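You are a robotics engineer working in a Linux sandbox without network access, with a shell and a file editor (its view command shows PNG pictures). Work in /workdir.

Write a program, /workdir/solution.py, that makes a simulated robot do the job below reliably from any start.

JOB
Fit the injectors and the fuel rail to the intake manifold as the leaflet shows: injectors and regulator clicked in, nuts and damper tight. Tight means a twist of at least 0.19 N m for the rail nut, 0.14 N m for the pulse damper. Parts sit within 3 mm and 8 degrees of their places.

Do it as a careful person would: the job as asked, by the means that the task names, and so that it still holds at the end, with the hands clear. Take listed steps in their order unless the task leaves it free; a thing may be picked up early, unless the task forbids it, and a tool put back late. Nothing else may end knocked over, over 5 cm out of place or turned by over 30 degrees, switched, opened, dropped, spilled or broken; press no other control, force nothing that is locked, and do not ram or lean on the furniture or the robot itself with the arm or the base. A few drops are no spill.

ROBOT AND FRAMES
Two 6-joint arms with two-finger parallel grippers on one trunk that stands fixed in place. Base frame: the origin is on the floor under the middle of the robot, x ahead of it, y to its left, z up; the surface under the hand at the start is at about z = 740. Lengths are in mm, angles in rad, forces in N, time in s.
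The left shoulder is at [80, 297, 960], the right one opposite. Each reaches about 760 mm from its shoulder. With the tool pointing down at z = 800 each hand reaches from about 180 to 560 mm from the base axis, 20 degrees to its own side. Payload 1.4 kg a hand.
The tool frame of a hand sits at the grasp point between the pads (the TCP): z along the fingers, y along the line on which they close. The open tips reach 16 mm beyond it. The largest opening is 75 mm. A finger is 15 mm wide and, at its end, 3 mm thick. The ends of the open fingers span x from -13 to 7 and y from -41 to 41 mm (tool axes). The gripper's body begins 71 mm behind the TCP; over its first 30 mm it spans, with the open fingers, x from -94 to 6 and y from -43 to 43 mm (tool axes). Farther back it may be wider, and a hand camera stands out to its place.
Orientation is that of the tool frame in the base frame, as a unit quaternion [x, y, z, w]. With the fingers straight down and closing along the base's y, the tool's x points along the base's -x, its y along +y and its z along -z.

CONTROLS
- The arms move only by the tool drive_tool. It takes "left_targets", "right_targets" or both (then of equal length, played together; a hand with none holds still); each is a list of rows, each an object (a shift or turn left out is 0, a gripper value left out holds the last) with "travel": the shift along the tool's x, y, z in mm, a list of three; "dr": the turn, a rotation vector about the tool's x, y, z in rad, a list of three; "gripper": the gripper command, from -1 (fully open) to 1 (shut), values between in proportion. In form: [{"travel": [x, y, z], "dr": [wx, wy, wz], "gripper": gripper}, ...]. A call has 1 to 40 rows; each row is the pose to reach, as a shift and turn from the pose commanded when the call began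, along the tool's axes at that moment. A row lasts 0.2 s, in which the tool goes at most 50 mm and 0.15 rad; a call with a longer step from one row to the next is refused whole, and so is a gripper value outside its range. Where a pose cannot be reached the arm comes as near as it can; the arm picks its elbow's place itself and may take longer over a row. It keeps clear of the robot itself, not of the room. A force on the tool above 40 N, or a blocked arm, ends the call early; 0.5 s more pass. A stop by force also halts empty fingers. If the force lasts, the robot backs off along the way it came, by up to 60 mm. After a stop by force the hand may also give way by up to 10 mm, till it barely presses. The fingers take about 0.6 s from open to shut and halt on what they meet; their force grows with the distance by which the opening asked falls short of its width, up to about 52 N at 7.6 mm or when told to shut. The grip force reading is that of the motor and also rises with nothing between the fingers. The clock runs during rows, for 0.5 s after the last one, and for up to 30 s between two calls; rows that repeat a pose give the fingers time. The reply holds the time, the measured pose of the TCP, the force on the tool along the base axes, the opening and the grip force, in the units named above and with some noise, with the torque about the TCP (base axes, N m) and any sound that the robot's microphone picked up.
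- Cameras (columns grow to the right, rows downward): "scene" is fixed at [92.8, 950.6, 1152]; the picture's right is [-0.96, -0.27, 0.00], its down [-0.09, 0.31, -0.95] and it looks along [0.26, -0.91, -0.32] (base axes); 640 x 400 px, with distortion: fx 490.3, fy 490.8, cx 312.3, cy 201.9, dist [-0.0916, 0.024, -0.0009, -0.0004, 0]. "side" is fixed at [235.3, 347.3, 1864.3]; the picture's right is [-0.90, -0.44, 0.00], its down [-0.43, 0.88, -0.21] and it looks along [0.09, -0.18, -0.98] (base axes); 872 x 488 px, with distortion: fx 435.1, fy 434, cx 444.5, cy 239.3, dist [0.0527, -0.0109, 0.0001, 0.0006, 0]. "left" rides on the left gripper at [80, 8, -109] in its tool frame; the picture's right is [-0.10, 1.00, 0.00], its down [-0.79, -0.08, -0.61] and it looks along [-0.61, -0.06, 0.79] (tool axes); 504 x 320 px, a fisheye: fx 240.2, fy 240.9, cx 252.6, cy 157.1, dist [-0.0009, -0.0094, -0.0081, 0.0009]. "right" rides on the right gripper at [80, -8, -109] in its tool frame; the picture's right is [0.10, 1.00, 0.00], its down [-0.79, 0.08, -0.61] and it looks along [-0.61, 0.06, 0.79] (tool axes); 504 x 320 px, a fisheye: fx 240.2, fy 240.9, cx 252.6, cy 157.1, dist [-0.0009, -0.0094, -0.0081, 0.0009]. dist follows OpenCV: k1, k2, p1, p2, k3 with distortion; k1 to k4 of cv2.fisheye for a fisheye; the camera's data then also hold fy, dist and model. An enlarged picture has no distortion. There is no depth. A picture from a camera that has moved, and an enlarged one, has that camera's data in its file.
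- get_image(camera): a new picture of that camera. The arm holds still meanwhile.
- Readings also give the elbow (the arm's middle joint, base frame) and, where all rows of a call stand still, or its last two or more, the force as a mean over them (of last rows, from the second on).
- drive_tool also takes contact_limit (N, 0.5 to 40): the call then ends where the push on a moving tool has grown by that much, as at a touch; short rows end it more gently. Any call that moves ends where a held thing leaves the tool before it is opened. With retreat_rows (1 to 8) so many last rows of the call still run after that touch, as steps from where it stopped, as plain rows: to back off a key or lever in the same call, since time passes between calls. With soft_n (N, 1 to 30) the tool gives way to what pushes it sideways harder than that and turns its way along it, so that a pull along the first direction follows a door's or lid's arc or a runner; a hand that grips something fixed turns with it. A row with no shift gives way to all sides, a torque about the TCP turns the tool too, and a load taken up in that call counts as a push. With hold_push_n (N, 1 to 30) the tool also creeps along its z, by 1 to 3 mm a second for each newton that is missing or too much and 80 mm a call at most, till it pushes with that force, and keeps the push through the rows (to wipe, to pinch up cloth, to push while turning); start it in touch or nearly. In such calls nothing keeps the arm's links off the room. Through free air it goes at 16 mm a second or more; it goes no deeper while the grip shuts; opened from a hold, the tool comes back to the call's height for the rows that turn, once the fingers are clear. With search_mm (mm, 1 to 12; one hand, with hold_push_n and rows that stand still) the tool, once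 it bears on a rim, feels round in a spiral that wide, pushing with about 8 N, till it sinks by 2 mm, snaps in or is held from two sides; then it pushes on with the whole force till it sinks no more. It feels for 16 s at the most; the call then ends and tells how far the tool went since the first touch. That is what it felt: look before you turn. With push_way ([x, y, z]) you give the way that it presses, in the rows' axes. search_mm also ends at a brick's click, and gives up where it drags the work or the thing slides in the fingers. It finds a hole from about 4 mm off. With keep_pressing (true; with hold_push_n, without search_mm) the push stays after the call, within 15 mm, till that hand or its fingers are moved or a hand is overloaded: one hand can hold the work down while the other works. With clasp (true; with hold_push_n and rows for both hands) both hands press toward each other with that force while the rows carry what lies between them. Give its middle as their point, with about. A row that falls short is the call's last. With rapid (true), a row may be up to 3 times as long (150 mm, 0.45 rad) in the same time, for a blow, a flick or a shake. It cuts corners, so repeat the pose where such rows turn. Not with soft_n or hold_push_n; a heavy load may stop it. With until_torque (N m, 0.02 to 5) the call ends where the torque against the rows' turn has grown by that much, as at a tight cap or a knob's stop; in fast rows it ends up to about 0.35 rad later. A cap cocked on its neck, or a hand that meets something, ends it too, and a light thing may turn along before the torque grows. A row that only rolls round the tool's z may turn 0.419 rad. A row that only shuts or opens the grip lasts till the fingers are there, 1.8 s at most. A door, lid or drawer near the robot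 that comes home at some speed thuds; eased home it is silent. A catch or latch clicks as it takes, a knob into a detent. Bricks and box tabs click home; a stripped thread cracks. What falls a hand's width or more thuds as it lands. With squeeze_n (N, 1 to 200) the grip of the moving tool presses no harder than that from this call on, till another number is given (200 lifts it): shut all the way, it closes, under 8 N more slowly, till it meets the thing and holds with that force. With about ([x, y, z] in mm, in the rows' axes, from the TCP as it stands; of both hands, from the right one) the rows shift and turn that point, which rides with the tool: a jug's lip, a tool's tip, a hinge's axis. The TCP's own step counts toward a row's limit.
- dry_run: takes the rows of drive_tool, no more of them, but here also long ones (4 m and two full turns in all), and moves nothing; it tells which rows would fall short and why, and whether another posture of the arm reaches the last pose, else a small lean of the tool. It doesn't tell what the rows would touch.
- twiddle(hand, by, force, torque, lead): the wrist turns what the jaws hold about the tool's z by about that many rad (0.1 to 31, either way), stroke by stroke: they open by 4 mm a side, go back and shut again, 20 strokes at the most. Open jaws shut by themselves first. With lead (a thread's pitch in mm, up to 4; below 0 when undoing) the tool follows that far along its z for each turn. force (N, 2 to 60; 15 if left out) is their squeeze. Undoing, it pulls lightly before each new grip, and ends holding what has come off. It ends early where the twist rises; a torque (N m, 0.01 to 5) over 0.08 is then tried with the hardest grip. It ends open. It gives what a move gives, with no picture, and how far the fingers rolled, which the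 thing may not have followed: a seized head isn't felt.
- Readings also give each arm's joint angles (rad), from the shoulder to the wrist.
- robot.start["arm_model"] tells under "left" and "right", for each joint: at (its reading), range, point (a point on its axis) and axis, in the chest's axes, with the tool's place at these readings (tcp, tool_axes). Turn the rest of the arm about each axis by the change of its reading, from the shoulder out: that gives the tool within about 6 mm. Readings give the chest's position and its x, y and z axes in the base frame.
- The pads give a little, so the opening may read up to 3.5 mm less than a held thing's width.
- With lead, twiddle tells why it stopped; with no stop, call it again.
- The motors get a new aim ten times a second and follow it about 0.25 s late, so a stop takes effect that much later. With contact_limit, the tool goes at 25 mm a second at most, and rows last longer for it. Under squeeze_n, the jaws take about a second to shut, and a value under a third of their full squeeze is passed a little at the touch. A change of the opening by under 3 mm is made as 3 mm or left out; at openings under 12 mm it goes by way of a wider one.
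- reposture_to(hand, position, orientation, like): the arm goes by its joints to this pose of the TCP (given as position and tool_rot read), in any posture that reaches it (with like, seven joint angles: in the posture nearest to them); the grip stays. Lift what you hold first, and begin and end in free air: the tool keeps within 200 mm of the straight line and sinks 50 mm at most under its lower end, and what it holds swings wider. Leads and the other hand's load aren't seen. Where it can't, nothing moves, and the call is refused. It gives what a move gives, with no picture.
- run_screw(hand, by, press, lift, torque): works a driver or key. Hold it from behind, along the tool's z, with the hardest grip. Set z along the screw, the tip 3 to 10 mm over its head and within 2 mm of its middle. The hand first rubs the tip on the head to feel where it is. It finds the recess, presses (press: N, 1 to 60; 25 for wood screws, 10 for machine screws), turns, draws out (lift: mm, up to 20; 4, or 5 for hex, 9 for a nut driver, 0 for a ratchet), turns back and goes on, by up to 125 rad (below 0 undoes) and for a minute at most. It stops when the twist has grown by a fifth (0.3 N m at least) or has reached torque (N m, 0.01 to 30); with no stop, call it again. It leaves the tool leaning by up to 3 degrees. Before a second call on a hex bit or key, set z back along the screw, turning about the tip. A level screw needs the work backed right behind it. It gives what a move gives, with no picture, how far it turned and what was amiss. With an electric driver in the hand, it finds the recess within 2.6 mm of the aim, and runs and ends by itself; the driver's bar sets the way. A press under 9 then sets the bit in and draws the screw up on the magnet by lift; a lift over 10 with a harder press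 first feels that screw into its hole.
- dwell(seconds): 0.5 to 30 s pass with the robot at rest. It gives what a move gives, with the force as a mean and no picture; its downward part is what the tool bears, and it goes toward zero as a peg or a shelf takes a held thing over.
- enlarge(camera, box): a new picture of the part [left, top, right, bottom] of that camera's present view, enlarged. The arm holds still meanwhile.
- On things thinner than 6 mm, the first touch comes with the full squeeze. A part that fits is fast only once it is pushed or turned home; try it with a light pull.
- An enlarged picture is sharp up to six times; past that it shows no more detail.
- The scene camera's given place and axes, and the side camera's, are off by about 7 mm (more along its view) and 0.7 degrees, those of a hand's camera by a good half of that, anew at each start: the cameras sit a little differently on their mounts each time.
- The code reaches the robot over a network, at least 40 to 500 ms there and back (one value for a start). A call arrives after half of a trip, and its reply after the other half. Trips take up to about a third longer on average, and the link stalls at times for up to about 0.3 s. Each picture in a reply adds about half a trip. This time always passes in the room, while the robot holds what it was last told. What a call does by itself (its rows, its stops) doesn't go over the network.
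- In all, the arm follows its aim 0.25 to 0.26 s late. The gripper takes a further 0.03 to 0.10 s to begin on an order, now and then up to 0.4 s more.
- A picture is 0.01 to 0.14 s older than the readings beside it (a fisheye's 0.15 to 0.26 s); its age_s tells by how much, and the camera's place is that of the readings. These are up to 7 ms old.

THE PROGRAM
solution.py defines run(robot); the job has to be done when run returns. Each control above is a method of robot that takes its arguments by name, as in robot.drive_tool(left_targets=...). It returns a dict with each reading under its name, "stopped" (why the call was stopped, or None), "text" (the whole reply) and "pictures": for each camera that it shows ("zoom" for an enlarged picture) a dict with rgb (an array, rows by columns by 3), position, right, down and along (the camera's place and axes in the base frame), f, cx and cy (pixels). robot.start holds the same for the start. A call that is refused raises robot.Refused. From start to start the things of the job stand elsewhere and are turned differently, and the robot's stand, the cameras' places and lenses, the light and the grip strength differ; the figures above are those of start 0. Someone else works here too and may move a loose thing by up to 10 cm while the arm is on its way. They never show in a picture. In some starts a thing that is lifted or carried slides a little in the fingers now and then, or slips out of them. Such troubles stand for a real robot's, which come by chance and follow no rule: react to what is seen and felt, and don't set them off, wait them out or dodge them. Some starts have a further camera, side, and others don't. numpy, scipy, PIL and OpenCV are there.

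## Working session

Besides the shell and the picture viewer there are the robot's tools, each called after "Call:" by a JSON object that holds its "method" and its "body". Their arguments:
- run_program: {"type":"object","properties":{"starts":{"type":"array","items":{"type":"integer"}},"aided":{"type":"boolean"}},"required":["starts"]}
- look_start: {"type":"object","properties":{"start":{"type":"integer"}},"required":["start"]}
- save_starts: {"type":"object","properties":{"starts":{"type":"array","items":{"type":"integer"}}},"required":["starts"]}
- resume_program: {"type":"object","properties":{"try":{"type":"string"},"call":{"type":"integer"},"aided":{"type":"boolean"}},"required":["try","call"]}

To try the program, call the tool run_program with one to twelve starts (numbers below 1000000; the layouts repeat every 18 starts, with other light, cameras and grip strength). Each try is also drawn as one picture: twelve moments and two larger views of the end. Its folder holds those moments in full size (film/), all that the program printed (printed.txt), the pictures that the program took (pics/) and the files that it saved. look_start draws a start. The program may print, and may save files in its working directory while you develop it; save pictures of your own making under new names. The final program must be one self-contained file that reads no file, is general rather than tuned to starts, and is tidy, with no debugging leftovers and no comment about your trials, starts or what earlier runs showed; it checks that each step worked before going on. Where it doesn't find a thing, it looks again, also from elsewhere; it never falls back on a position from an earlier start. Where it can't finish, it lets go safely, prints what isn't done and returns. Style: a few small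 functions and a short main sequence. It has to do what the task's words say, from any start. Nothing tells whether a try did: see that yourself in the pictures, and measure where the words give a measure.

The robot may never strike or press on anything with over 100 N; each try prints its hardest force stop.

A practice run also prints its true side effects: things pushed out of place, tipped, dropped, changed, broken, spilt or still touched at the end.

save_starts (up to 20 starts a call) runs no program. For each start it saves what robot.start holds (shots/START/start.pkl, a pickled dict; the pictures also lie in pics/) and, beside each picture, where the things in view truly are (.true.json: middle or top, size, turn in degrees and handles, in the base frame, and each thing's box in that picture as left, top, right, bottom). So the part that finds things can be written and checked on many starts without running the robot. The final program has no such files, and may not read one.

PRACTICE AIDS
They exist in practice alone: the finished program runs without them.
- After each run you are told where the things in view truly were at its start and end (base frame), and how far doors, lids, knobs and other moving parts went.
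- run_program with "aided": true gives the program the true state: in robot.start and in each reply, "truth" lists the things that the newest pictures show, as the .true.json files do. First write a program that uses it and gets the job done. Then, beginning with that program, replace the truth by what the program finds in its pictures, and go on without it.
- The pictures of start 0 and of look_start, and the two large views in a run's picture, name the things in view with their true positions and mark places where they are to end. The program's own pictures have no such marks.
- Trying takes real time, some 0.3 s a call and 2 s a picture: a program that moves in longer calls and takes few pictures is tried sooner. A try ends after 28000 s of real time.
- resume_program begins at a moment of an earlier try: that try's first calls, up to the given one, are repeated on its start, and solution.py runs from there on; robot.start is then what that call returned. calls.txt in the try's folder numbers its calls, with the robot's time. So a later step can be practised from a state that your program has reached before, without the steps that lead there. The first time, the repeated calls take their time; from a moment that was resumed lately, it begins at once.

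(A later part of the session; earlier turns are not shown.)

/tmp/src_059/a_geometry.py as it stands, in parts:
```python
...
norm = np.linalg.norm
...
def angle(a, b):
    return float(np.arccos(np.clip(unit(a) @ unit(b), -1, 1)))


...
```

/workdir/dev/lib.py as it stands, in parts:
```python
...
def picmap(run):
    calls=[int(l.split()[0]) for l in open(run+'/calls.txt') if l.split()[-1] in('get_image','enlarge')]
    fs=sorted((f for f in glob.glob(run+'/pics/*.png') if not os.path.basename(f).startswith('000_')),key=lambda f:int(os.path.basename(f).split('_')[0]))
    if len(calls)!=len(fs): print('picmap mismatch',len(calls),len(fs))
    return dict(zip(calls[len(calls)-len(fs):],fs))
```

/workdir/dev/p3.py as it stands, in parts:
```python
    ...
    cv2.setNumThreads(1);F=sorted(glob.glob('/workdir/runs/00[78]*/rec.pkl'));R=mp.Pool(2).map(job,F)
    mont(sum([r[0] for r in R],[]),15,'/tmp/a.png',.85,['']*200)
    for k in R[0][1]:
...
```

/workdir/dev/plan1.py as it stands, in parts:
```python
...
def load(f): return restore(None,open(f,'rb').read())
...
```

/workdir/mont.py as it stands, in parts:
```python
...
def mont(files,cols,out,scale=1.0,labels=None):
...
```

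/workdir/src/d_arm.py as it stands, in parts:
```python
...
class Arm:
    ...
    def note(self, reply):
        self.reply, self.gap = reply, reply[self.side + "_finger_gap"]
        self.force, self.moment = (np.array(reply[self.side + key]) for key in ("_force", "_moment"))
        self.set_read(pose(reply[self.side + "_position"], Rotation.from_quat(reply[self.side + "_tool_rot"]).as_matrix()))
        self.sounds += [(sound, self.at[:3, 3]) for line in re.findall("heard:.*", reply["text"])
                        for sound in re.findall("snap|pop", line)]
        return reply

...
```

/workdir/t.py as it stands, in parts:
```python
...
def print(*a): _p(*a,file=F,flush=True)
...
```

Call:
{"method": "run_program", "body": {"starts": [214,215,216,217,218,219,220,221,222]}}

```text
start 214: the program ran to its end; ended at 3289 s after 2044 calls; force stops 0; side effects: none; picture: runs/067_start214/film.png
truly, at the start (base frame, mm): injector seal middle [391.0, 428.0, 772.0], turned -87.0 degrees; injector seal middle [417.0, 397.0, 772.0], turned -87.0 degrees; injector seal middle [395.0, 364.0, 772.0], turned -87.0 degrees; injector seal middle [420.0, 334.0, 772.0], turned -87.0 degrees; rail spacer middle [403.0, -139.0, 783.0], turned -99.0 degrees; rail spacer middle [395.0, -188.0, 783.0], turned -99.0 degrees; fuel rail middle [393.0, 100.0, 777.0], turned -86.0 degrees; fuel injector middle [455.0, 252.0, 749.0], turned 161.0 degrees; fuel injector middle [697.0, 215.0, 750.0], turned 21.0 degrees; fuel injector middle [664.0, 382.0, 749.0], turned -83.0 degrees; fuel injector middle [648.0, 471.0, 749.0], turned 96.0 degrees; rail nut middle [462.0, -147.0, 771.0], turned -99.0 degrees; rail nut middle [455.0, -197.0, 771.0],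 turned -99.0 degrees; pressure regulator middle [534.0, -334.0, 758.0], turned -85.0 degrees; pulse damper middle [419.0, -235.0, 781.0], turned -99.0 degrees; yellow nut driver middle [533.0, -246.0, 808.0], turned -99.0 degrees
truly, at the end (base frame, mm): injector seal middle [525.0, 232.0, 789.0], turned 66.0 degrees; injector seal middle [525.0, -32.0, 789.0], turned -71.0 degrees; injector seal middle [525.0, 144.0, 789.0], turned -148.0 degrees; injector seal middle [525.0, 56.0, 789.0], turned -86.0 degrees; rail spacer middle [551.0, 188.0, 855.0], turned -70.0 degrees; rail spacer middle [551.0, 11.0, 855.0], turned -80.0 degrees; fuel rail middle [539.0, 100.0, 867.0], turned -90.0 degrees; fuel injector middle [516.0, 232.0, 816.0], turned -91.0 degrees; fuel injector middle [516.0, -32.0, 816.0], turned -93.0 degrees; fuel injector middle [516.0, 56.0, 816.0], turned -89.0 degrees; fuel injector middle [516.0, 144.0, 816.0], turned -90.0 degrees; rail nut middle [551.0, 188.0, 883.0], turned -41.0 degrees; rail nut middle [551.0, 12.0, 883.0], turned -54.0 degrees; pressure regulator middle [525.0, -67.0, 902.0], turned -87.0 degrees; pulse damper middle [526.0, 260.0, 896.0], turned -9.0 degrees; yellow nut driver middle [533.0, -246.0, 808.0], turned -99.0 degrees
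Trouble: the injector has been shifted.
Trouble: the injector has been shifted.
All parts are fitted.

start 215: the program ran to its end; ended at 3291 s after 2175 calls; force stops 0; side effects: none; picture: runs/067_start215/film.png
truly, at the start (base frame, mm): injector seal middle [390.0, 248.0, 772.0], turned -90.0 degrees; injector seal middle [414.0, 216.0, 772.0], turned -90.0 degrees; injector seal middle [390.0, 184.0, 772.0], turned -90.0 degrees; injector seal middle [414.0, 152.0, 772.0], turned -90.0 degrees; rail spacer middle [414.0, -374.0, 783.0], turned -118.0 degrees; rail spacer middle [390.0, -418.0, 783.0], turned -118.0 degrees; fuel rail middle [345.0, -111.0, 777.0], turned -89.0 degrees; fuel injector middle [530.0, 339.0, 749.0], turned 81.0 degrees; fuel injector middle [547.0, 102.0, 752.0], turned 77.0 degrees; fuel injector middle [321.0, 191.0, 749.0], turned -43.0 degrees; fuel injector middle [414.0, -38.0, 750.0], turned -168.0 degrees; rail nut middle [466.0, -402.0, 771.0], turned -118.0 degrees; rail nut middle [443.0, -446.0, 771.0], turned -118.0 degrees; pressure regulator middle [559.0, -384.0, 758.0], turned -143.0 degrees; pulse damper middle [396.0, -470.0, 781.0], turned -118.0 degrees; number three inlet cap middle [433.0, 460.0, 762.0], turned -90.0 degrees
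truly, at the end (base frame, mm): injector seal middle [475.0, 32.0, 789.0], turned 65.0 degrees; injector seal middle [475.0, -143.0, 789.0], turned -76.0 degrees; injector seal middle [475.0, -56.0, 792.0], turned -132.0 degrees; injector seal middle [475.0, -232.0, 789.0], turned -108.0 degrees; rail spacer middle [501.0, -188.0, 855.0], turned -71.0 degrees; rail spacer middle [501.0, -11.0, 855.0], turned -27.0 degrees; fuel rail middle [512.0, 289.0, 776.0], turned -102.0 degrees; fuel injector middle [467.0, -144.0, 816.0], turned -88.0 degrees; fuel injector middle [466.0, 32.0, 816.0], turned -92.0 degrees; fuel injector middle [381.0, 77.0, 749.0], turned -60.0 degrees; fuel injector middle [467.0, -230.0, 817.0], turned -105.0 degrees; rail nut middle [466.0, -402.0, 771.0], turned -118.0 degrees; rail nut middle [443.0, -446.0, 771.0], turned -118.0 degrees; pressure regulator middle [559.0, -384.0, 758.0], turned -143.0 degrees; pulse damper middle [396.0, -470.0, 781.0], turned -118.0 degrees; number three inlet cap middle [433.0, 460.0, 762.0], turned -90.0 degrees
Trouble: the injector does not come to rest over its place.
Trouble: the rail does not sit in its place.
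Trouble: the injector cannot be brought to its place as it lies.
Trouble: the injector is out of reach.
Trouble: the injector cannot be brought to its place as it lies.
Trouble: no further injector is to be found.
Trouble: the injector cannot be brought to its place as it lies.
Trouble: no further injector is to be found.
Trouble: the injector cannot be brought to its place as it lies.
Trouble: no further injector is to be found.
Trouble: the injector is not where it was.
Trouble: no further injector is to be found.
Trouble: the injector cannot be brought to its place as it lies.
Stopped: the injector cannot be brought to its place as it lies.
Not done: injector, rail, nut, regulator, damper.

start 216: the program ran to its end; ended at 2679 s after 1486 calls; force stops 0; side effects: none; picture: runs/067_start216/film.png
truly, at the start (base frame, mm): injector seal middle [427.0, 391.0, 772.0], turned -90.0 degrees; injector seal middle [452.0, 359.0, 772.0], turned -90.0 degrees; injector seal middle [428.0, 327.0, 772.0], turned -90.0 degrees; injector seal middle [452.0, 295.0, 772.0], turned -90.0 degrees; rail spacer middle [319.0, -248.0, 783.0], turned -103.0 degrees; rail spacer middle [308.0, -297.0, 783.0], turned -103.0 degrees; fuel rail middle [314.0, 38.0, 777.0], turned -90.0 degrees; fuel injector middle [364.0, 306.0, 749.0], turned -13.0 degrees; fuel injector middle [533.0, 253.0, 749.0], turned -42.0 degrees; fuel injector middle [297.0, 401.0, 749.0], turned -86.0 degrees; fuel injector middle [378.0, 73.0, 753.0], turned -173.0 degrees; rail nut middle [377.0, -261.0, 771.0], turned -103.0 degrees; rail nut middle [366.0, -310.0, 771.0], turned -103.0 degrees; pressure regulator middle [573.0, -301.0, 758.0], turned 25.0 degrees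; pulse damper middle [328.0, -346.0, 781.0], turned -103.0 degrees; yellow nut driver middle [441.0, -365.0, 808.0], turned -103.0 degrees
truly, at the end (base frame, mm): injector seal middle [425.0, -132.0, 789.0], turned -165.0 degrees; injector seal middle [425.0, -44.0, 789.0], turned 46.0 degrees; injector seal middle [425.0, 44.0, 789.0], turned -144.0 degrees; injector seal middle [425.0, 132.0, 789.0], turned 74.0 degrees; rail spacer middle [452.0, -88.0, 855.0], turned -11.0 degrees; rail spacer middle [452.0, 88.0, 855.0], turned 12.0 degrees; fuel rail middle [440.0, 0.0, 867.0], turned -90.0 degrees; fuel injector middle [416.0, -132.0, 816.0], turned -88.0 degrees; fuel injector middle [416.0, 132.0, 816.0], turned -89.0 degrees; fuel injector middle [416.0, -44.0, 816.0], turned -90.0 degrees; fuel injector middle [416.0, 44.0, 816.0], turned -92.0 degrees; rail nut middle [451.0, -88.0, 883.0], turned -21.0 degrees; rail nut middle [451.0, 88.0, 883.0], turned 26.0 degrees; pressure regulator middle [425.0, -167.0, 902.0], turned -89.0 degrees; pulse damper middle [426.0, 160.0, 896.0], turned 62.0 degrees; yellow nut driver middle [441.0, -365.0, 808.0], turned -103.0 degrees
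All parts are fitted.

start 217: the program ran to its end; ended at 2864 s after 2031 calls; force stops 0; side effects: none; picture: runs/067_start217/film.png
truly, at the start (base frame, mm): injector seal middle [406.0, 260.0, 772.0], turned -82.0 degrees; injector seal middle [434.0, 231.0, 772.0], turned -82.0 degrees; injector seal middle [415.0, 196.0, 772.0], turned -82.0 degrees; injector seal middle [443.0, 168.0, 772.0], turned -82.0 degrees; rail spacer middle [495.0, -345.0, 783.0], turned -95.0 degrees; rail spacer middle [491.0, -395.0, 783.0], turned -95.0 degrees; fuel rail middle [400.0, -143.0, 777.0], turned -93.0 degrees; fuel injector middle [647.0, 308.0, 749.0], turned -150.0 degrees; fuel injector middle [648.0, 103.0, 753.0], turned 64.0 degrees; fuel injector middle [541.0, 126.0, 749.0], turned -96.0 degrees; fuel injector middle [619.0, 198.0, 749.0], turned 154.0 degrees; rail nut middle [555.0, -350.0, 771.0], turned -95.0 degrees; rail nut middle [551.0, -399.0, 771.0], turned -95.0 degrees; pressure regulator middle [544.0, -523.0, 758.0], turned 27.0 degrees; pulse damper middle [517.0, -440.0, 781.0], turned -95.0 degrees; number three inlet cap middle [483.0, 460.0, 762.0], turned -90.0 degrees
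truly, at the end (base frame, mm): injector seal middle [525.0, -144.0, 789.0], turned -171.0 degrees; injector seal middle [525.0, -56.0, 789.0], turned -139.0 degrees; injector seal middle [525.0, 32.0, 789.0], turned -65.0 degrees; injector seal middle [525.0, -232.0, 789.0], turned -171.0 degrees; rail spacer middle [552.0, -188.0, 855.0], turned -80.0 degrees; rail spacer middle [552.0, -12.0, 855.0], turned -34.0 degrees; fuel rail middle [540.0, -100.0, 867.0], turned -90.0 degrees; fuel injector middle [516.0, -144.0, 816.0], turned -88.0 degrees; fuel injector middle [516.0, 32.0, 816.0], turned -90.0 degrees; fuel injector middle [516.0, -232.0, 816.0], turned -90.0 degrees; fuel injector middle [516.0, -55.0, 816.0], turned -93.0 degrees; rail nut middle [551.0, -12.0, 883.0], turned -49.0 degrees; rail nut middle [551.0, -188.0, 883.0], turned -68.0 degrees; pressure regulator middle [524.0, -267.0, 902.0], turned -89.0 degrees; pulse damper middle [526.0, 60.0, 896.0], turned -18.0 degrees; number three inlet cap middle [483.0, 460.0, 762.0], turned -90.0 degrees
Trouble: the regulator cannot be brought to its place as it lies.
All parts are fitted.

start 218: the program ran to its end; ended at 4300 s after 2573 calls; force stops 0; side effects: none; picture: runs/067_start218/film.png
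truly, at the start (base frame, mm): injector seal middle [490.0, 398.0, 772.0], turned -90.0 degrees; injector seal middle [514.0, 366.0, 772.0], turned -90.0 degrees; injector seal middle [490.0, 334.0, 772.0], turned -90.0 degrees; injector seal middle [514.0, 302.0, 772.0], turned -90.0 degrees; rail spacer middle [492.0, -224.0, 783.0], turned -90.0 degrees; rail spacer middle [492.0, -274.0, 783.0], turned -90.0 degrees; fuel rail middle [451.0, 80.0, 777.0], turned -95.0 degrees; fuel injector middle [666.0, 481.0, 749.0], turned 76.0 degrees; fuel injector middle [802.0, 445.0, 749.0], turned -67.0 degrees; fuel injector middle [528.0, 233.0, 760.0], turned 72.0 degrees; fuel injector middle [427.0, 424.0, 749.0], turned -8.0 degrees; rail nut middle [552.0, -224.0, 771.0], turned -90.0 degrees; rail nut middle [552.0, -274.0, 771.0], turned -90.0 degrees; pressure regulator middle [413.0, -177.0, 758.0], turned -179.0 degrees; pulse damper middle [522.0, -317.0, 781.0], turned -90.0 degrees; fittings board middle [567.0, -269.0, 753.0], turned -90.0 degrees
truly, at the end (base frame, mm): injector seal middle [575.0, -82.0, 789.0], turned -102.0 degrees; injector seal middle [575.0, 6.0, 789.0], turned -138.0 degrees; injector seal middle [575.0, 182.0, 789.0], turned 104.0 degrees; injector seal middle [575.0, 94.0, 789.0], turned -64.0 degrees; rail spacer middle [492.0, -224.0, 783.0], turned -90.0 degrees; rail spacer middle [492.0, -274.0, 783.0], turned -90.0 degrees; fuel rail middle [451.0, 80.0, 777.0], turned -95.0 degrees; fuel injector middle [566.0, 94.0, 816.0], turned -91.0 degrees; fuel injector middle [566.0, -82.0, 816.0], turned -90.0 degrees; fuel injector middle [528.0, 233.0, 760.0], turned 72.0 degrees; fuel injector middle [566.0, 182.0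, 816.0], turned -89.0 degrees; rail nut middle [552.0, -224.0, 771.0], turned -90.0 degrees; rail nut middle [552.0, -274.0, 771.0], turned -90.0 degrees; pressure regulator middle [413.0, -177.0, 758.0], turned -179.0 degrees; pulse damper middle [522.0, -317.0, 781.0], turned -90.0 degrees; fittings board middle [567.0, -269.0, 753.0], turned -90.0 degrees
Trouble: the injector has been shifted.
Trouble: the injector is not where it was.
Trouble: the injector has been shifted.
Trouble: the injector is not where it was.
Trouble: the injector is not where it was.
Trouble: the injector is not where it was.
Trouble: the injector is not where it was.
Trouble: the injector is not where it was.
Trouble: the injector is not where it was.
Trouble: the injector is not where it was.
Trouble: the injector is not where it was.
Trouble: the injector is not where it was.
Trouble: no further injector is to be found.
Trouble: the injector has been shifted.
Trouble: the injector is not where it was.
Trouble: the injector is not where it was.
Trouble: the injector is not where it was.
Trouble: no further injector is to be found.
Trouble: the injector is not where it was.
Trouble: the injector is not where it was.
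Trouble: no further injector is to be found.
Trouble: the injector is not where it was.
Trouble: the injector is not where it was.
Trouble: no further injector is to be found.
Trouble: the injector is not where it was.
Trouble: the injector is not where it was.
Trouble: no further injector is to be found.
Stopped: no further injector is to be found.
Not done: injector, spacer, rail, nut, regulator, damper.

start 219: the program ran to its end; ended at 2496 s after 1714 calls; force stops 0; side effects: none; picture: runs/067_start219/film.png
truly, at the start (base frame, mm): injector seal middle [292.0, 249.0, 772.0], turned -90.0 degrees; injector seal middle [315.0, 217.0, 772.0], turned -90.0 degrees; injector seal middle [291.0, 185.0, 772.0], turned -90.0 degrees; injector seal middle [315.0, 153.0, 772.0], turned -90.0 degrees; rail spacer middle [393.0, -436.0, 783.0], turned -67.0 degrees; rail spacer middle [412.0, -482.0, 783.0], turned -67.0 degrees; fuel rail middle [316.0, -67.0, 777.0], turned -92.0 degrees; fuel injector middle [606.0, 303.0, 749.0], turned -21.0 degrees; fuel injector middle [443.0, 336.0, 749.0], turned -158.0 degrees; fuel injector middle [538.0, 180.0, 749.0], turned 179.0 degrees; fuel injector middle [437.0, 109.0, 753.0], turned 69.0 degrees; rail nut middle [448.0, -413.0, 771.0], turned -67.0 degrees; rail nut middle [468.0, -459.0, 771.0], turned -67.0 degrees; pressure regulator middle [283.0, -328.0, 758.0], turned 69.0 degrees; pulse damper middle [457.0, -510.0, 781.0], turned -67.0 degrees; number three inlet cap middle [383.0, 460.0, 762.0], turned -90.0 degrees
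truly, at the end (base frame, mm): injector seal middle [425.0, -144.0, 789.0], turned -124.0 degrees; injector seal middle [425.0, -56.0, 789.0], turned 120.0 degrees; injector seal middle [425.0, 32.0, 789.0], turned -73.0 degrees; injector seal middle [425.0, -232.0, 789.0], turned 27.0 degrees; rail spacer middle [452.0, -188.0, 855.0], turned -67.0 degrees; rail spacer middle [452.0, -12.0, 855.0], turned -24.0 degrees; fuel rail middle [440.0, -100.0, 867.0], turned -90.0 degrees; fuel injector middle [416.0, 32.0, 816.0], turned -93.0 degrees; fuel injector middle [416.0, -56.0, 816.0], turned -89.0 degrees; fuel injector middle [416.0, -144.0, 816.0], turned -89.0 degrees; fuel injector middle [416.0, -232.0, 816.0], turned -89.0 degrees; rail nut middle [451.0, -188.0, 883.0], turned -54.0 degrees; rail nut middle [451.0, -12.0, 883.0], turned 85.0 degrees; pressure regulator middle [425.0, -267.0, 902.0], turned -89.0 degrees; pulse damper middle [426.0, 60.0, 896.0], turned 21.0 degrees; number three inlet cap middle [383.0, 460.0, 762.0], turned -90.0 degrees
Trouble: the seal cannot reach its place as it is held.
All parts are fitted.

start 220: the program ran to its end; ended at 2318 s after 1647 calls; force stops 0; side effects: none; picture: runs/067_start220/film.png
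truly, at the start (base frame, mm): injector seal middle [390.0, 298.0, 772.0], turned -90.0 degrees; injector seal middle [414.0, 266.0, 772.0], turned -90.0 degrees; injector seal middle [390.0, 234.0, 772.0], turned -90.0 degrees; injector seal middle [414.0, 202.0, 772.0], turned -90.0 degrees; rail spacer middle [373.0, -301.0, 783.0], turned -90.0 degrees; rail spacer middle [373.0, -351.0, 783.0], turned -90.0 degrees; fuel rail middle [381.0, -31.0, 777.0], turned -92.0 degrees; fuel injector middle [519.0, 142.0, 755.0], turned -32.0 degrees; fuel injector middle [429.0, 426.0, 749.0], turned 141.0 degrees; fuel injector middle [316.0, 235.0, 749.0], turned -1.0 degrees; fuel injector middle [542.0, 392.0, 749.0], turned 132.0 degrees; rail nut middle [433.0, -301.0, 771.0], turned -90.0 degrees; rail nut middle [433.0, -351.0, 771.0], turned -90.0 degrees; pressure regulator middle [483.0, -472.0, 758.0], turned -3.0 degrees; pulse damper middle [403.0, -394.0, 781.0], turned -90.0 degrees; yellow nut driver middle [518.0, -388.0, 808.0], turned -90.0 degrees
truly, at the end (base frame, mm): injector seal middle [475.0, 83.0, 789.0], turned 63.0 degrees; injector seal middle [475.0, -182.0, 789.0], turned -61.0 degrees; injector seal middle [475.0, -6.0, 789.0], turned -149.0 degrees; injector seal middle [475.0, -94.0, 789.0], turned -76.0 degrees; rail spacer middle [501.0, -138.0, 855.0], turned -26.0 degrees; rail spacer middle [502.0, 38.0, 855.0], turned -2.0 degrees; fuel rail middle [490.0, -50.0, 867.0], turned -90.0 degrees; fuel injector middle [466.0, -182.0, 816.0], turned -90.0 degrees; fuel injector middle [466.0, -6.0, 816.0], turned -90.0 degrees; fuel injector middle [466.0, -94.0, 816.0], turned -91.0 degrees; fuel injector middle [466.0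, 82.0, 816.0], turned -90.0 degrees; rail nut middle [501.0, 38.0, 883.0], turned 4.0 degrees; rail nut middle [501.0, -138.0, 883.0], turned -67.0 degrees; pressure regulator middle [475.0, -217.0, 902.0], turned -88.0 degrees; pulse damper middle [476.0, 110.0, 896.0], turned -122.0 degrees; yellow nut driver middle [518.0, -388.0, 808.0], turned -90.0 degrees
All parts are fitted.

start 221: the program ran to its end; ended at 2857 s after 1854 calls; force stops 0; side effects: none; picture: runs/067_start221/film.png
truly, at the start (base frame, mm): injector seal middle [340.0, 348.0, 772.0], turned -90.0 degrees; injector seal middle [364.0, 316.0, 772.0], turned -90.0 degrees; injector seal middle [340.0, 284.0, 772.0], turned -90.0 degrees; injector seal middle [364.0, 252.0, 772.0], turned -90.0 degrees; rail spacer middle [342.0, -255.0, 783.0], turned -90.0 degrees; rail spacer middle [342.0, -305.0, 783.0], turned -90.0 degrees; fuel rail middle [358.0, 6.0, 768.0], turned 85.0 degrees; fuel injector middle [578.0, 412.0, 749.0], turned -104.0 degrees; fuel injector middle [328.0, 391.0, 749.0], turned -98.0 degrees; fuel injector middle [491.0, 177.0, 755.0], turned 76.0 degrees; fuel injector middle [595.0, 276.0, 749.0], turned -11.0 degrees; rail nut middle [402.0, -255.0, 771.0], turned -90.0 degrees; rail nut middle [402.0, -305.0, 771.0], turned -90.0 degrees; pressure regulator middle [431.0, -411.0, 758.0], turned -174.0 degrees; pulse damper middle [371.0, -348.0, 781.0], turned -90.0 degrees; yellow nut driver middle [486.0, -342.0, 808.0], turned -90.0 degrees
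truly, at the end (base frame, mm): injector seal middle [425.0, -44.0, 789.0], turned -85.0 degrees; injector seal middle [425.0, 132.0, 789.0], turned 63.0 degrees; injector seal middle [425.0, 44.0, 789.0], turned 107.0 degrees; injector seal middle [425.0, -132.0, 789.0], turned -16.0 degrees; rail spacer middle [452.0, 88.0, 855.0], turned -120.0 degrees; rail spacer middle [451.0, -88.0, 855.0], turned 5.0 degrees; fuel rail middle [440.0, -1.0, 867.0], turned -90.0 degrees; fuel injector middle [416.0, 132.0, 816.0], turned -90.0 degrees; fuel injector middle [416.0, -132.0, 816.0], turned -89.0 degrees; fuel injector middle [416.0, -44.0, 816.0], turned -88.0 degrees; fuel injector middle [416.0, 44.0, 816.0], turned -90.0 degrees; rail nut middle [451.0, -88.0, 883.0], turned -53.0 degrees; rail nut middle [451.0, 88.0, 883.0], turned 24.0 degrees; pressure regulator middle [425.0, -168.0, 902.0], turned -90.0 degrees; pulse damper middle [426.0, 159.0, 896.0], turned -42.0 degrees; yellow nut driver middle [486.0, -342.0, 808.0], turned -90.0 degrees
All parts are fitted.

start 222: the program ran to its end; ended at 2965 s after 1942 calls; force stops 0; side effects: none; picture: runs/067_start222/film.png
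truly, at the start (base frame, mm): injector seal middle [390.0, 298.0, 772.0], turned -90.0 degrees; injector seal middle [414.0, 266.0, 772.0], turned -90.0 degrees; injector seal middle [390.0, 234.0, 772.0], turned -90.0 degrees; injector seal middle [414.0, 202.0, 772.0], turned -90.0 degrees; rail spacer middle [500.0, -377.0, 783.0], turned -67.0 degrees; rail spacer middle [520.0, -423.0, 783.0], turned -67.0 degrees; fuel rail middle [330.0, -15.0, 777.0], turned -89.0 degrees; fuel injector middle [470.0, 150.0, 753.0], turned 95.0 degrees; fuel injector middle [358.0, 396.0, 749.0], turned 44.0 degrees; fuel injector middle [606.0, 299.0, 749.0], turned -130.0 degrees; fuel injector middle [468.0, 374.0, 749.0], turned -117.0 degrees; rail nut middle [555.0, -353.0, 771.0], turned -67.0 degrees; rail nut middle [575.0, -399.0, 771.0], turned -67.0 degrees; pressure regulator middle [301.0, -367.0, 758.0], turned 151.0 degrees; pulse damper middle [564.0, -450.0, 781.0], turned -67.0 degrees; number three inlet cap middle [433.0, 510.0, 762.0], turned -90.0 degrees
truly, at the end (base frame, mm): injector seal middle [475.0, -182.0, 789.0], turned -71.0 degrees; injector seal middle [475.0, -6.0, 789.0], turned -150.0 degrees; injector seal middle [475.0, 82.0, 789.0], turned 74.0 degrees; injector seal middle [475.0, -94.0, 789.0], turned -76.0 degrees; rail spacer middle [501.0, -138.0, 855.0], turned -66.0 degrees; rail spacer middle [502.0, 38.0, 855.0], turned -19.0 degrees; fuel rail middle [490.0, -50.0, 867.0], turned -90.0 degrees; fuel injector middle [466.0, -182.0, 816.0], turned -87.0 degrees; fuel injector middle [466.0, -6.0, 816.0], turned -90.0 degrees; fuel injector middle [466.0, 82.0, 816.0], turned -93.0 degrees; fuel injector middle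 [466.0, -94.0, 816.0], turned -90.0 degrees; rail nut middle [501.0, -138.0, 883.0], turned -66.0 degrees; rail nut middle [501.0, 38.0, 883.0], turned -69.0 degrees; pressure regulator middle [475.0, -217.0, 902.0], turned -87.0 degrees; pulse damper middle [476.0, 110.0, 896.0], turned 23.0 degrees; number three inlet cap middle [433.0, 510.0, 762.0], turned -90.0 degrees
Trouble: the nut does not come to rest over its place.
All parts are fitted.
```

```bash
cd /workdir; ls runs/067_start215 runs/067_start215/film; ls runs/067_start215/pics | wc -l; head -30 runs/067_start215/calls.txt; cat runs/067_start215/printed.txt | head; df -h /workdir | tail -1
```

```text
runs/067_start215:
calls.txt
film
film.png
pics
printed.txt
solution.py

runs/067_start215/film:
00_0s.png
01_59s.png
02_180s.png
03_288s.png
04_558s.png
05_851s.png
06_1162s.png
07_1429s.png
08_1950s.png
09_2401s.png
10_3108s.png
11_3291s.png
1288
1 1.6 s drive_tool
2 3.2 s drive_tool
3 4.3 s drive_tool
4 5.4 s dwell
5 5.5 s enlarge
6 6.7 s drive_tool
7 7.7 s dwell
8 7.8 s enlarge
9 10.4 s drive_tool
10 11.5 s dwell
11 11.5 s get_image
12 11.6 s enlarge
13 21.2 s drive_tool
14 22.3 s dwell
15 22.3 s get_image
16 22.4 s enlarge
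17 25.7 s drive_tool
18 26.7 s dwell
19 26.8 s get_image
20 26.9 s enlarge
21 28.9 s drive_tool
22 29.9 s dwell
23 30.0 s get_image
24 30.1 s enlarge
25 40.1 s drive_tool
26 41.1 s dwell
27 41.2 s get_image
28 43.8 s drive_tool
29 44.8 s dwell
30 44.9 s get_image
Trouble: the injector does not come to rest over its place.
Trouble: the rail does not sit in its place.
Trouble: the injector cannot be brought to its place as it lies.
Trouble: the injector is out of reach.
Trouble: the injector cannot be brought to its place as it lies.
Trouble: no further injector is to be found.
Trouble: the injector cannot be brought to its place as it lies.
Trouble: no further injector is to be found.
Trouble: the injector cannot be brought to its place as it lies.
Trouble: no further injector is to be found.
/dev/vda        252G   14G   68G  17% /
```

View /workdir/runs/067_start215/film.png

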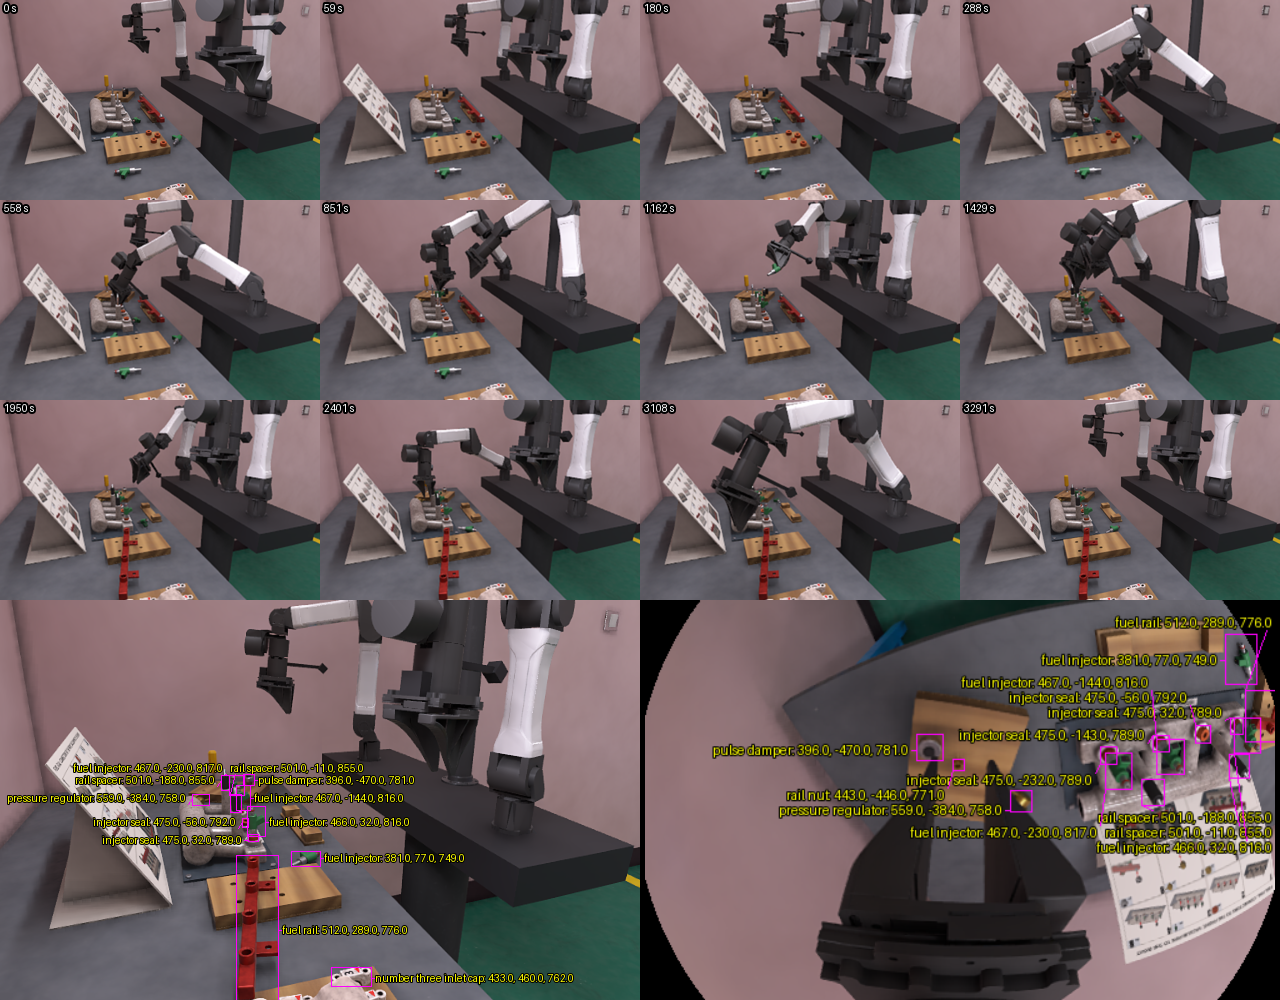

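View /workdir/runs/067_start218/film.png

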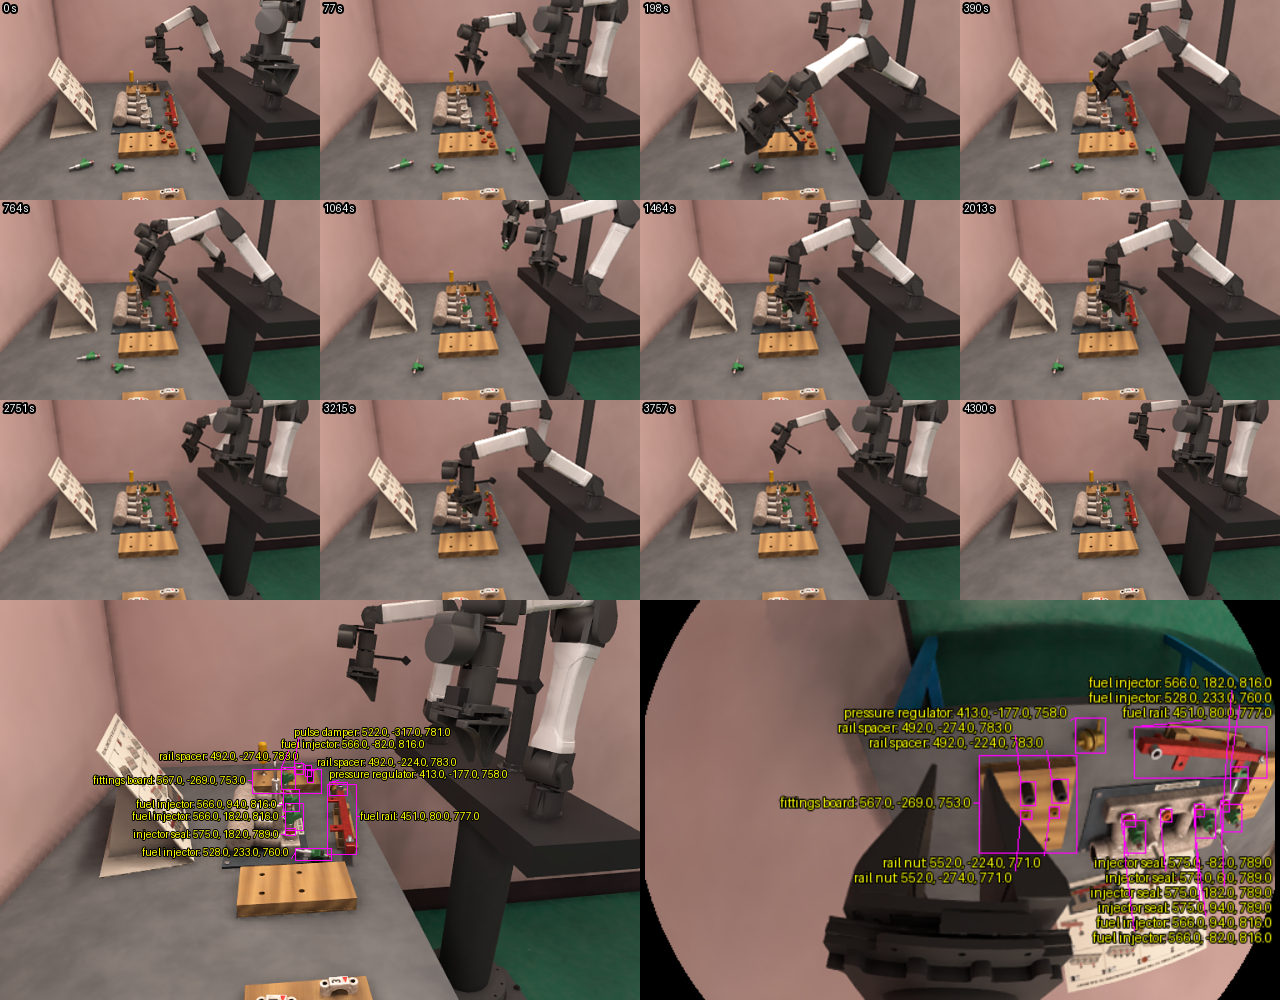

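```bash
cd /workdir; cat > /tmp/t3.py <<'EOF'
exec(open('dev/lib.py').read())
run='runs/067_start218'
pm=picmap(run)
T={int(l.split()[0]):float(l.split()[1]) for l in open(run+'/calls.txt')}
P=np.array([528,233,760.])
sel=[]
for c,f in pm.items():
    d=json.load(open(f.replace('.png','.json')))
    if 'zoom' not in f: continue
    e=np.array(d['position']);al=np.array(d['along'])
    r=P-e
    if angle(r,al)<0.12 and norm(r)<330: sel.append((c,f));print(c,T[c],os.path.basename(f),e.round(),norm(r).round())
print(len(sel))
mont('/tmp/a.png',6,0.3,[f for c,f in sel[:36]]) if 0 else None
import subprocess
subprocess.run(['python3','mont.py','/tmp/a.png','6','0.36']+[f for c,f in sel[:30]])
EOF
OMP_NUM_THREADS=1 python3 /tmp/t3.py | head -70; cat mont.py
```

```text
930 1428.0 989_zoom.png [408. 250. 823.] 136.0
1142 1830.4 1206_zoom.png [334. 272. 967.] 287.0
1148 1838.9 1212_zoom.png [361. 281. 965.] 268.0
1201 1925.9 1266_zoom.png [351. 267. 966.] 274.0
1550 2546.5 1620_zoom.png [336. 262. 966.] 283.0
1551 2547.6 1621_zoom.png [336. 262. 966.] 283.0
1552 2548.8 1622_zoom.png [336. 262. 966.] 283.0
1605 2634.9 1676_zoom.png [351. 269. 967.] 274.0
1838 3039.2 1911_zoom.png [336. 261. 966.] 283.0
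1839 3040.3 1912_zoom.png [336. 261. 966.] 283.0
2126 3534.9 2202_zoom.png [341. 253. 967.] 280.0
2185 3632.9 2262_zoom.png [352. 266. 966.] 273.0
2419 4034.1 2498_zoom.png [336. 275. 965.] 285.0
2425 4043.0 2504_zoom.png [362. 282. 965.] 269.0
14
import sys,cv2,numpy as np
def mont(files,cols,out,scale=1.0,labels=None):
    ims=[cv2.imread(f) if isinstance(f,str) else f for f in files]
    ims=[cv2.resize(i,None,fx=scale,fy=scale,interpolation=cv2.INTER_AREA if scale<1 else cv2.INTER_CUBIC) if scale!=1 else i.copy() for i in ims]
    h=max(i.shape[0] for i in ims);w=max(i.shape[1] for i in ims)
    rows=(len(ims)+cols-1)//cols
    M=np.zeros((rows*h,cols*w,3),np.uint8)
    for k,i in enumerate(ims):
        lab=labels[k] if labels else (files[k].split('/')[-1][:-4] if isinstance(files[k],str) else str(k))
        cv2.putText(i,str(lab),(3,14),0,0.5,(0,255,255),1)
        M[k//cols*h:k//cols*h+i.shape[0],k%cols*w:k%cols*w+i.shape[1]]=i
    cv2.imwrite(out,M)
if __name__=='__main__':
    mont(sys.argv[4:],int(sys.argv[2]),sys.argv[1],float(sys.argv[3]))
```

View /tmp/a.png

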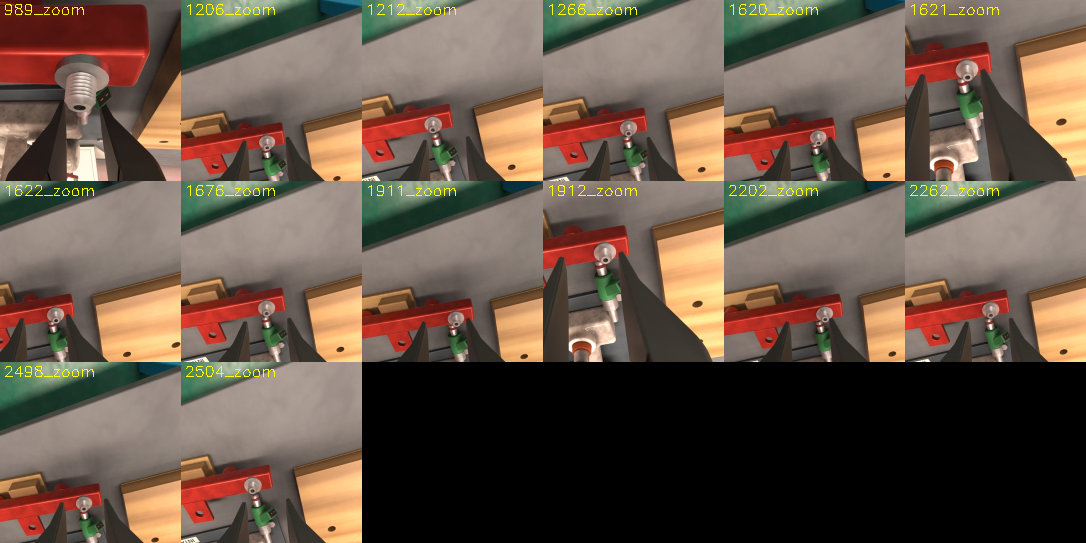

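```bash
cd /workdir; cat > /tmp/t3.py <<'EOF'
exec(open('dev/lib.py').read())
run=sys.argv[1];a,b=int(sys.argv[2]),int(sys.argv[3])
pm=picmap(run)
T={int(l.split()[0]):float(l.split()[1]) for l in open(run+'/calls.txt')}
sel=[(c,f) for c,f in pm.items() if a<=c<=b and ('zoom' in f or len(sys.argv)>5)]
n=int(sys.argv[4]); sel=sel[:n]
print(len(sel),sel[-1])
cols=int(np.ceil((len(sel)*1.6)**.5))
ims=[cv2.imread(f) for c,f in sel];s=1500//cols
ims=[cv2.resize(i,(s,s*i.shape[0]//i.shape[1]),interpolation=cv2.INTER_AREA) for i in ims]
mont(ims,cols,'/tmp/a.png',1,[f'{c} {T[c]:.0f}' for c,f in sel])
EOF
cp /tmp/t3.py dev/seq.py; OMP_NUM_THREADS=1 python3 dev/seq.py runs/067_start218 880 1200 60
```

```text
60 (1104, 'runs/067_start218/pics/1167_zoom.png')
```

View /tmp/a.png

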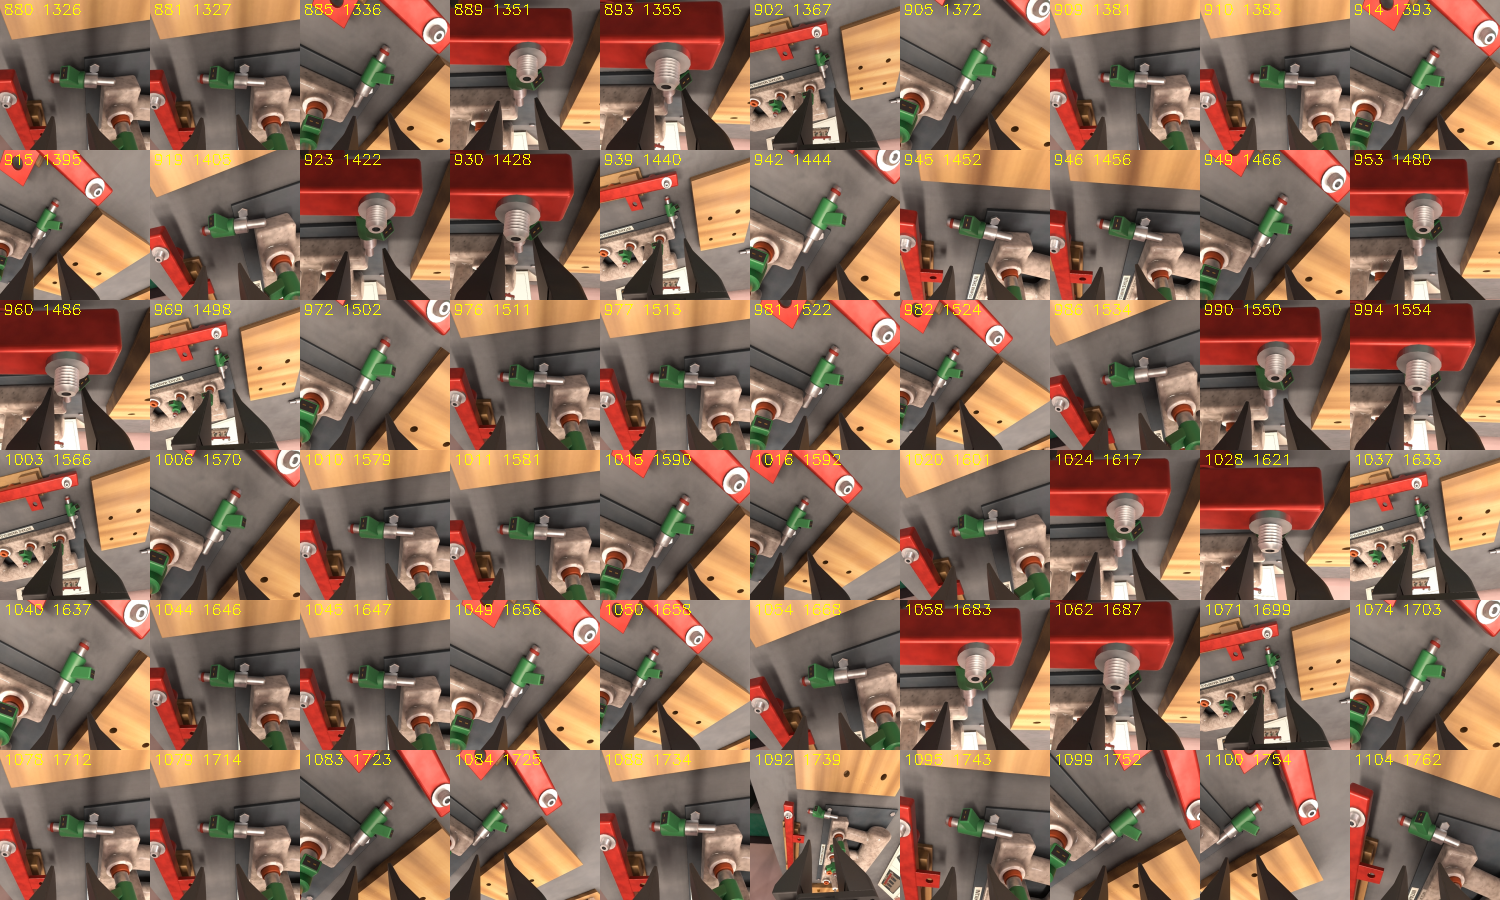

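```bash
cd /workdir; awk '$2>1400 && $2<1410' runs/067_start215/calls.txt | head -3;  OMP_NUM_THREADS=1 python3 dev/seq.py runs/067_start215 1000 1300 70
```

```text
1016 1400.4 s drive_tool
1017 1401.4 s dwell
1018 1401.5 s enlarge
50 (1284, 'runs/067_start215/pics/1346_zoom.png')
```

View /tmp/a.png

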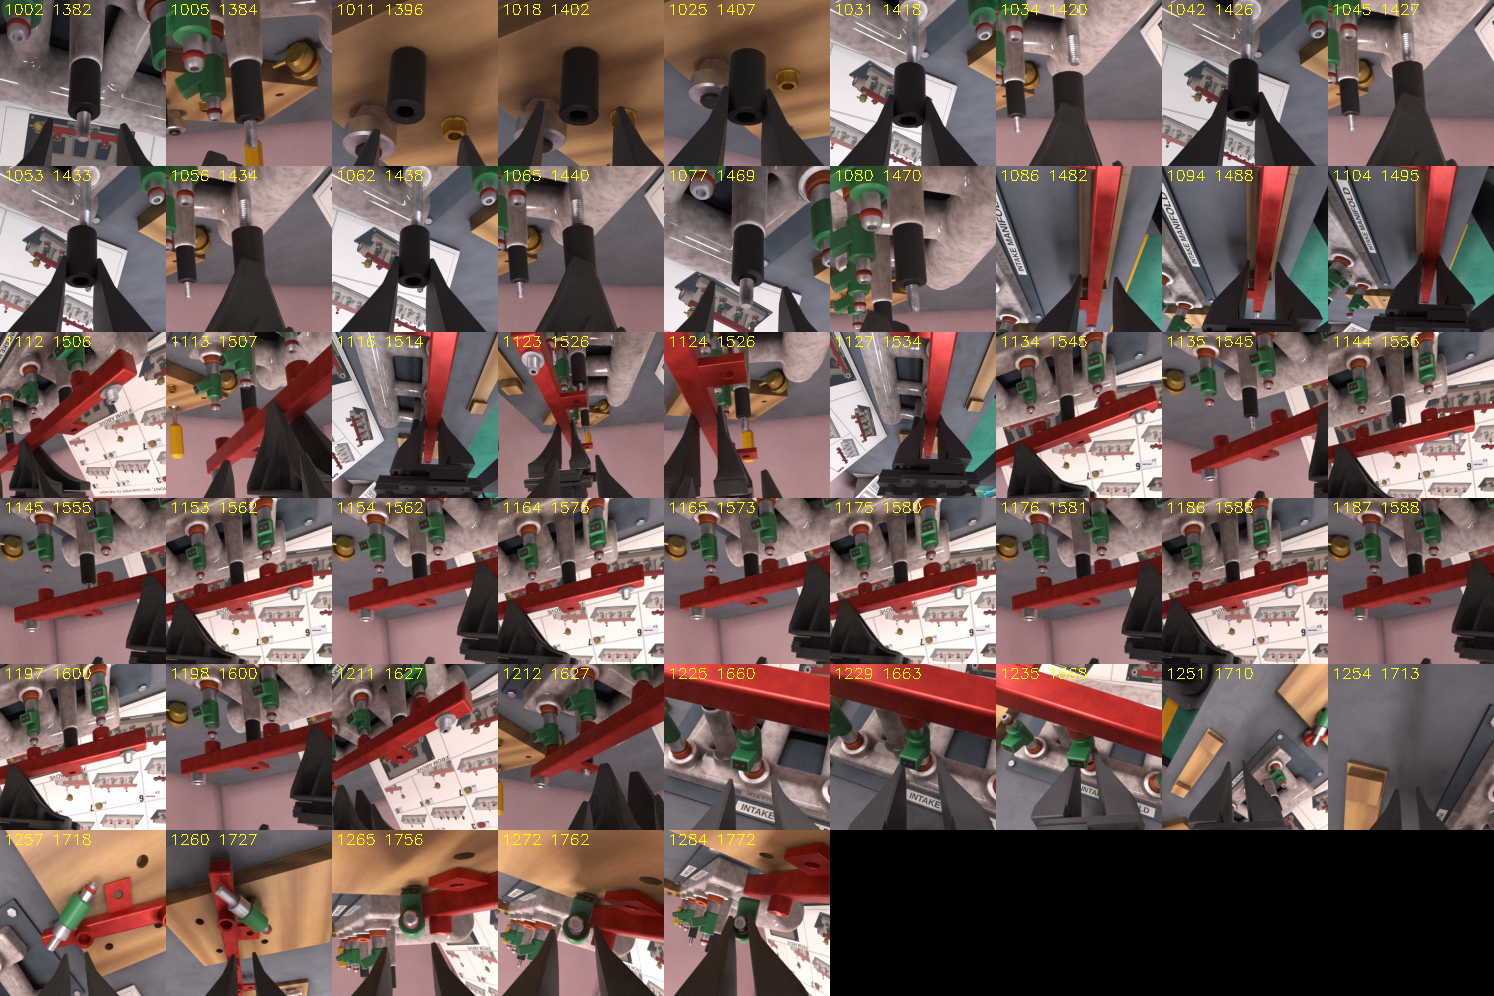

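```bash
cd /workdir; sed -n 1190,1245p runs/067_start215/calls.txt | tr '\n' ';'; OMP_NUM_THREADS=1 python3 dev/seq.py runs/067_start215 1196 1236 12 all
```

```text
1190 1596.1 s drive_tool;1191 1596.9 s drive_tool;1192 1597.6 s drive_tool;1193 1598.8 s dwell;1194 1598.8 s get_image;1195 1599.9 s dwell;1196 1600.0 s get_image;1197 1600.1 s enlarge;1198 1600.2 s enlarge;1199 1609.1 s drive_tool;1200 1610.3 s drive_tool;1201 1616.1 s drive_tool;1202 1617.7 s drive_tool;1203 1618.7 s drive_tool;1204 1619.6 s drive_tool;1205 1620.8 s drive_tool;1206 1624.4 s drive_tool;1207 1625.5 s dwell;1208 1625.5 s get_image;1209 1626.6 s dwell;1210 1626.7 s get_image;1211 1626.8 s enlarge;1212 1626.9 s enlarge;1213 1634.2 s dwell;1214 1635.0 s drive_tool;1215 1636.2 s drive_tool;1216 1637.3 s dwell;1217 1638.0 s drive_tool;1218 1639.2 s drive_tool;1219 1642.6 s drive_tool;1220 1647.0 s drive_tool;1221 1648.3 s drive_tool;1222 1654.6 s drive_tool;1223 1658.6 s drive_tool;1224 1659.6 s dwell;1225 1659.7 s enlarge;1226 1660.9 s drive_tool;1227 1661.7 s drive_tool;1228 1662.8 s dwell;1229 1662.8 s enlarge;1230 1663.9 s drive_tool;1231 1664.6 s drive_tool;1232 1665.6 s drive_tool;1233 1667.2 s drive_tool;1234 1668.3 s dwell;1235 1668.3 s enlarge;1236 1670.5 s dwell;1237 1671.5 s dwell;1238 1672.7 s drive_tool;1239 1678.0 s drive_tool;1240 1681.8 s drive_tool;1241 1687.0 s drive_tool;1242 1689.7 s drive_tool;1243 1696.3 s drive_tool;1244 1697.9 s drive_tool;1245 1698.8 s drive_tool;10 (1235, 'runs/067_start215/pics/1296_zoom.png')
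```

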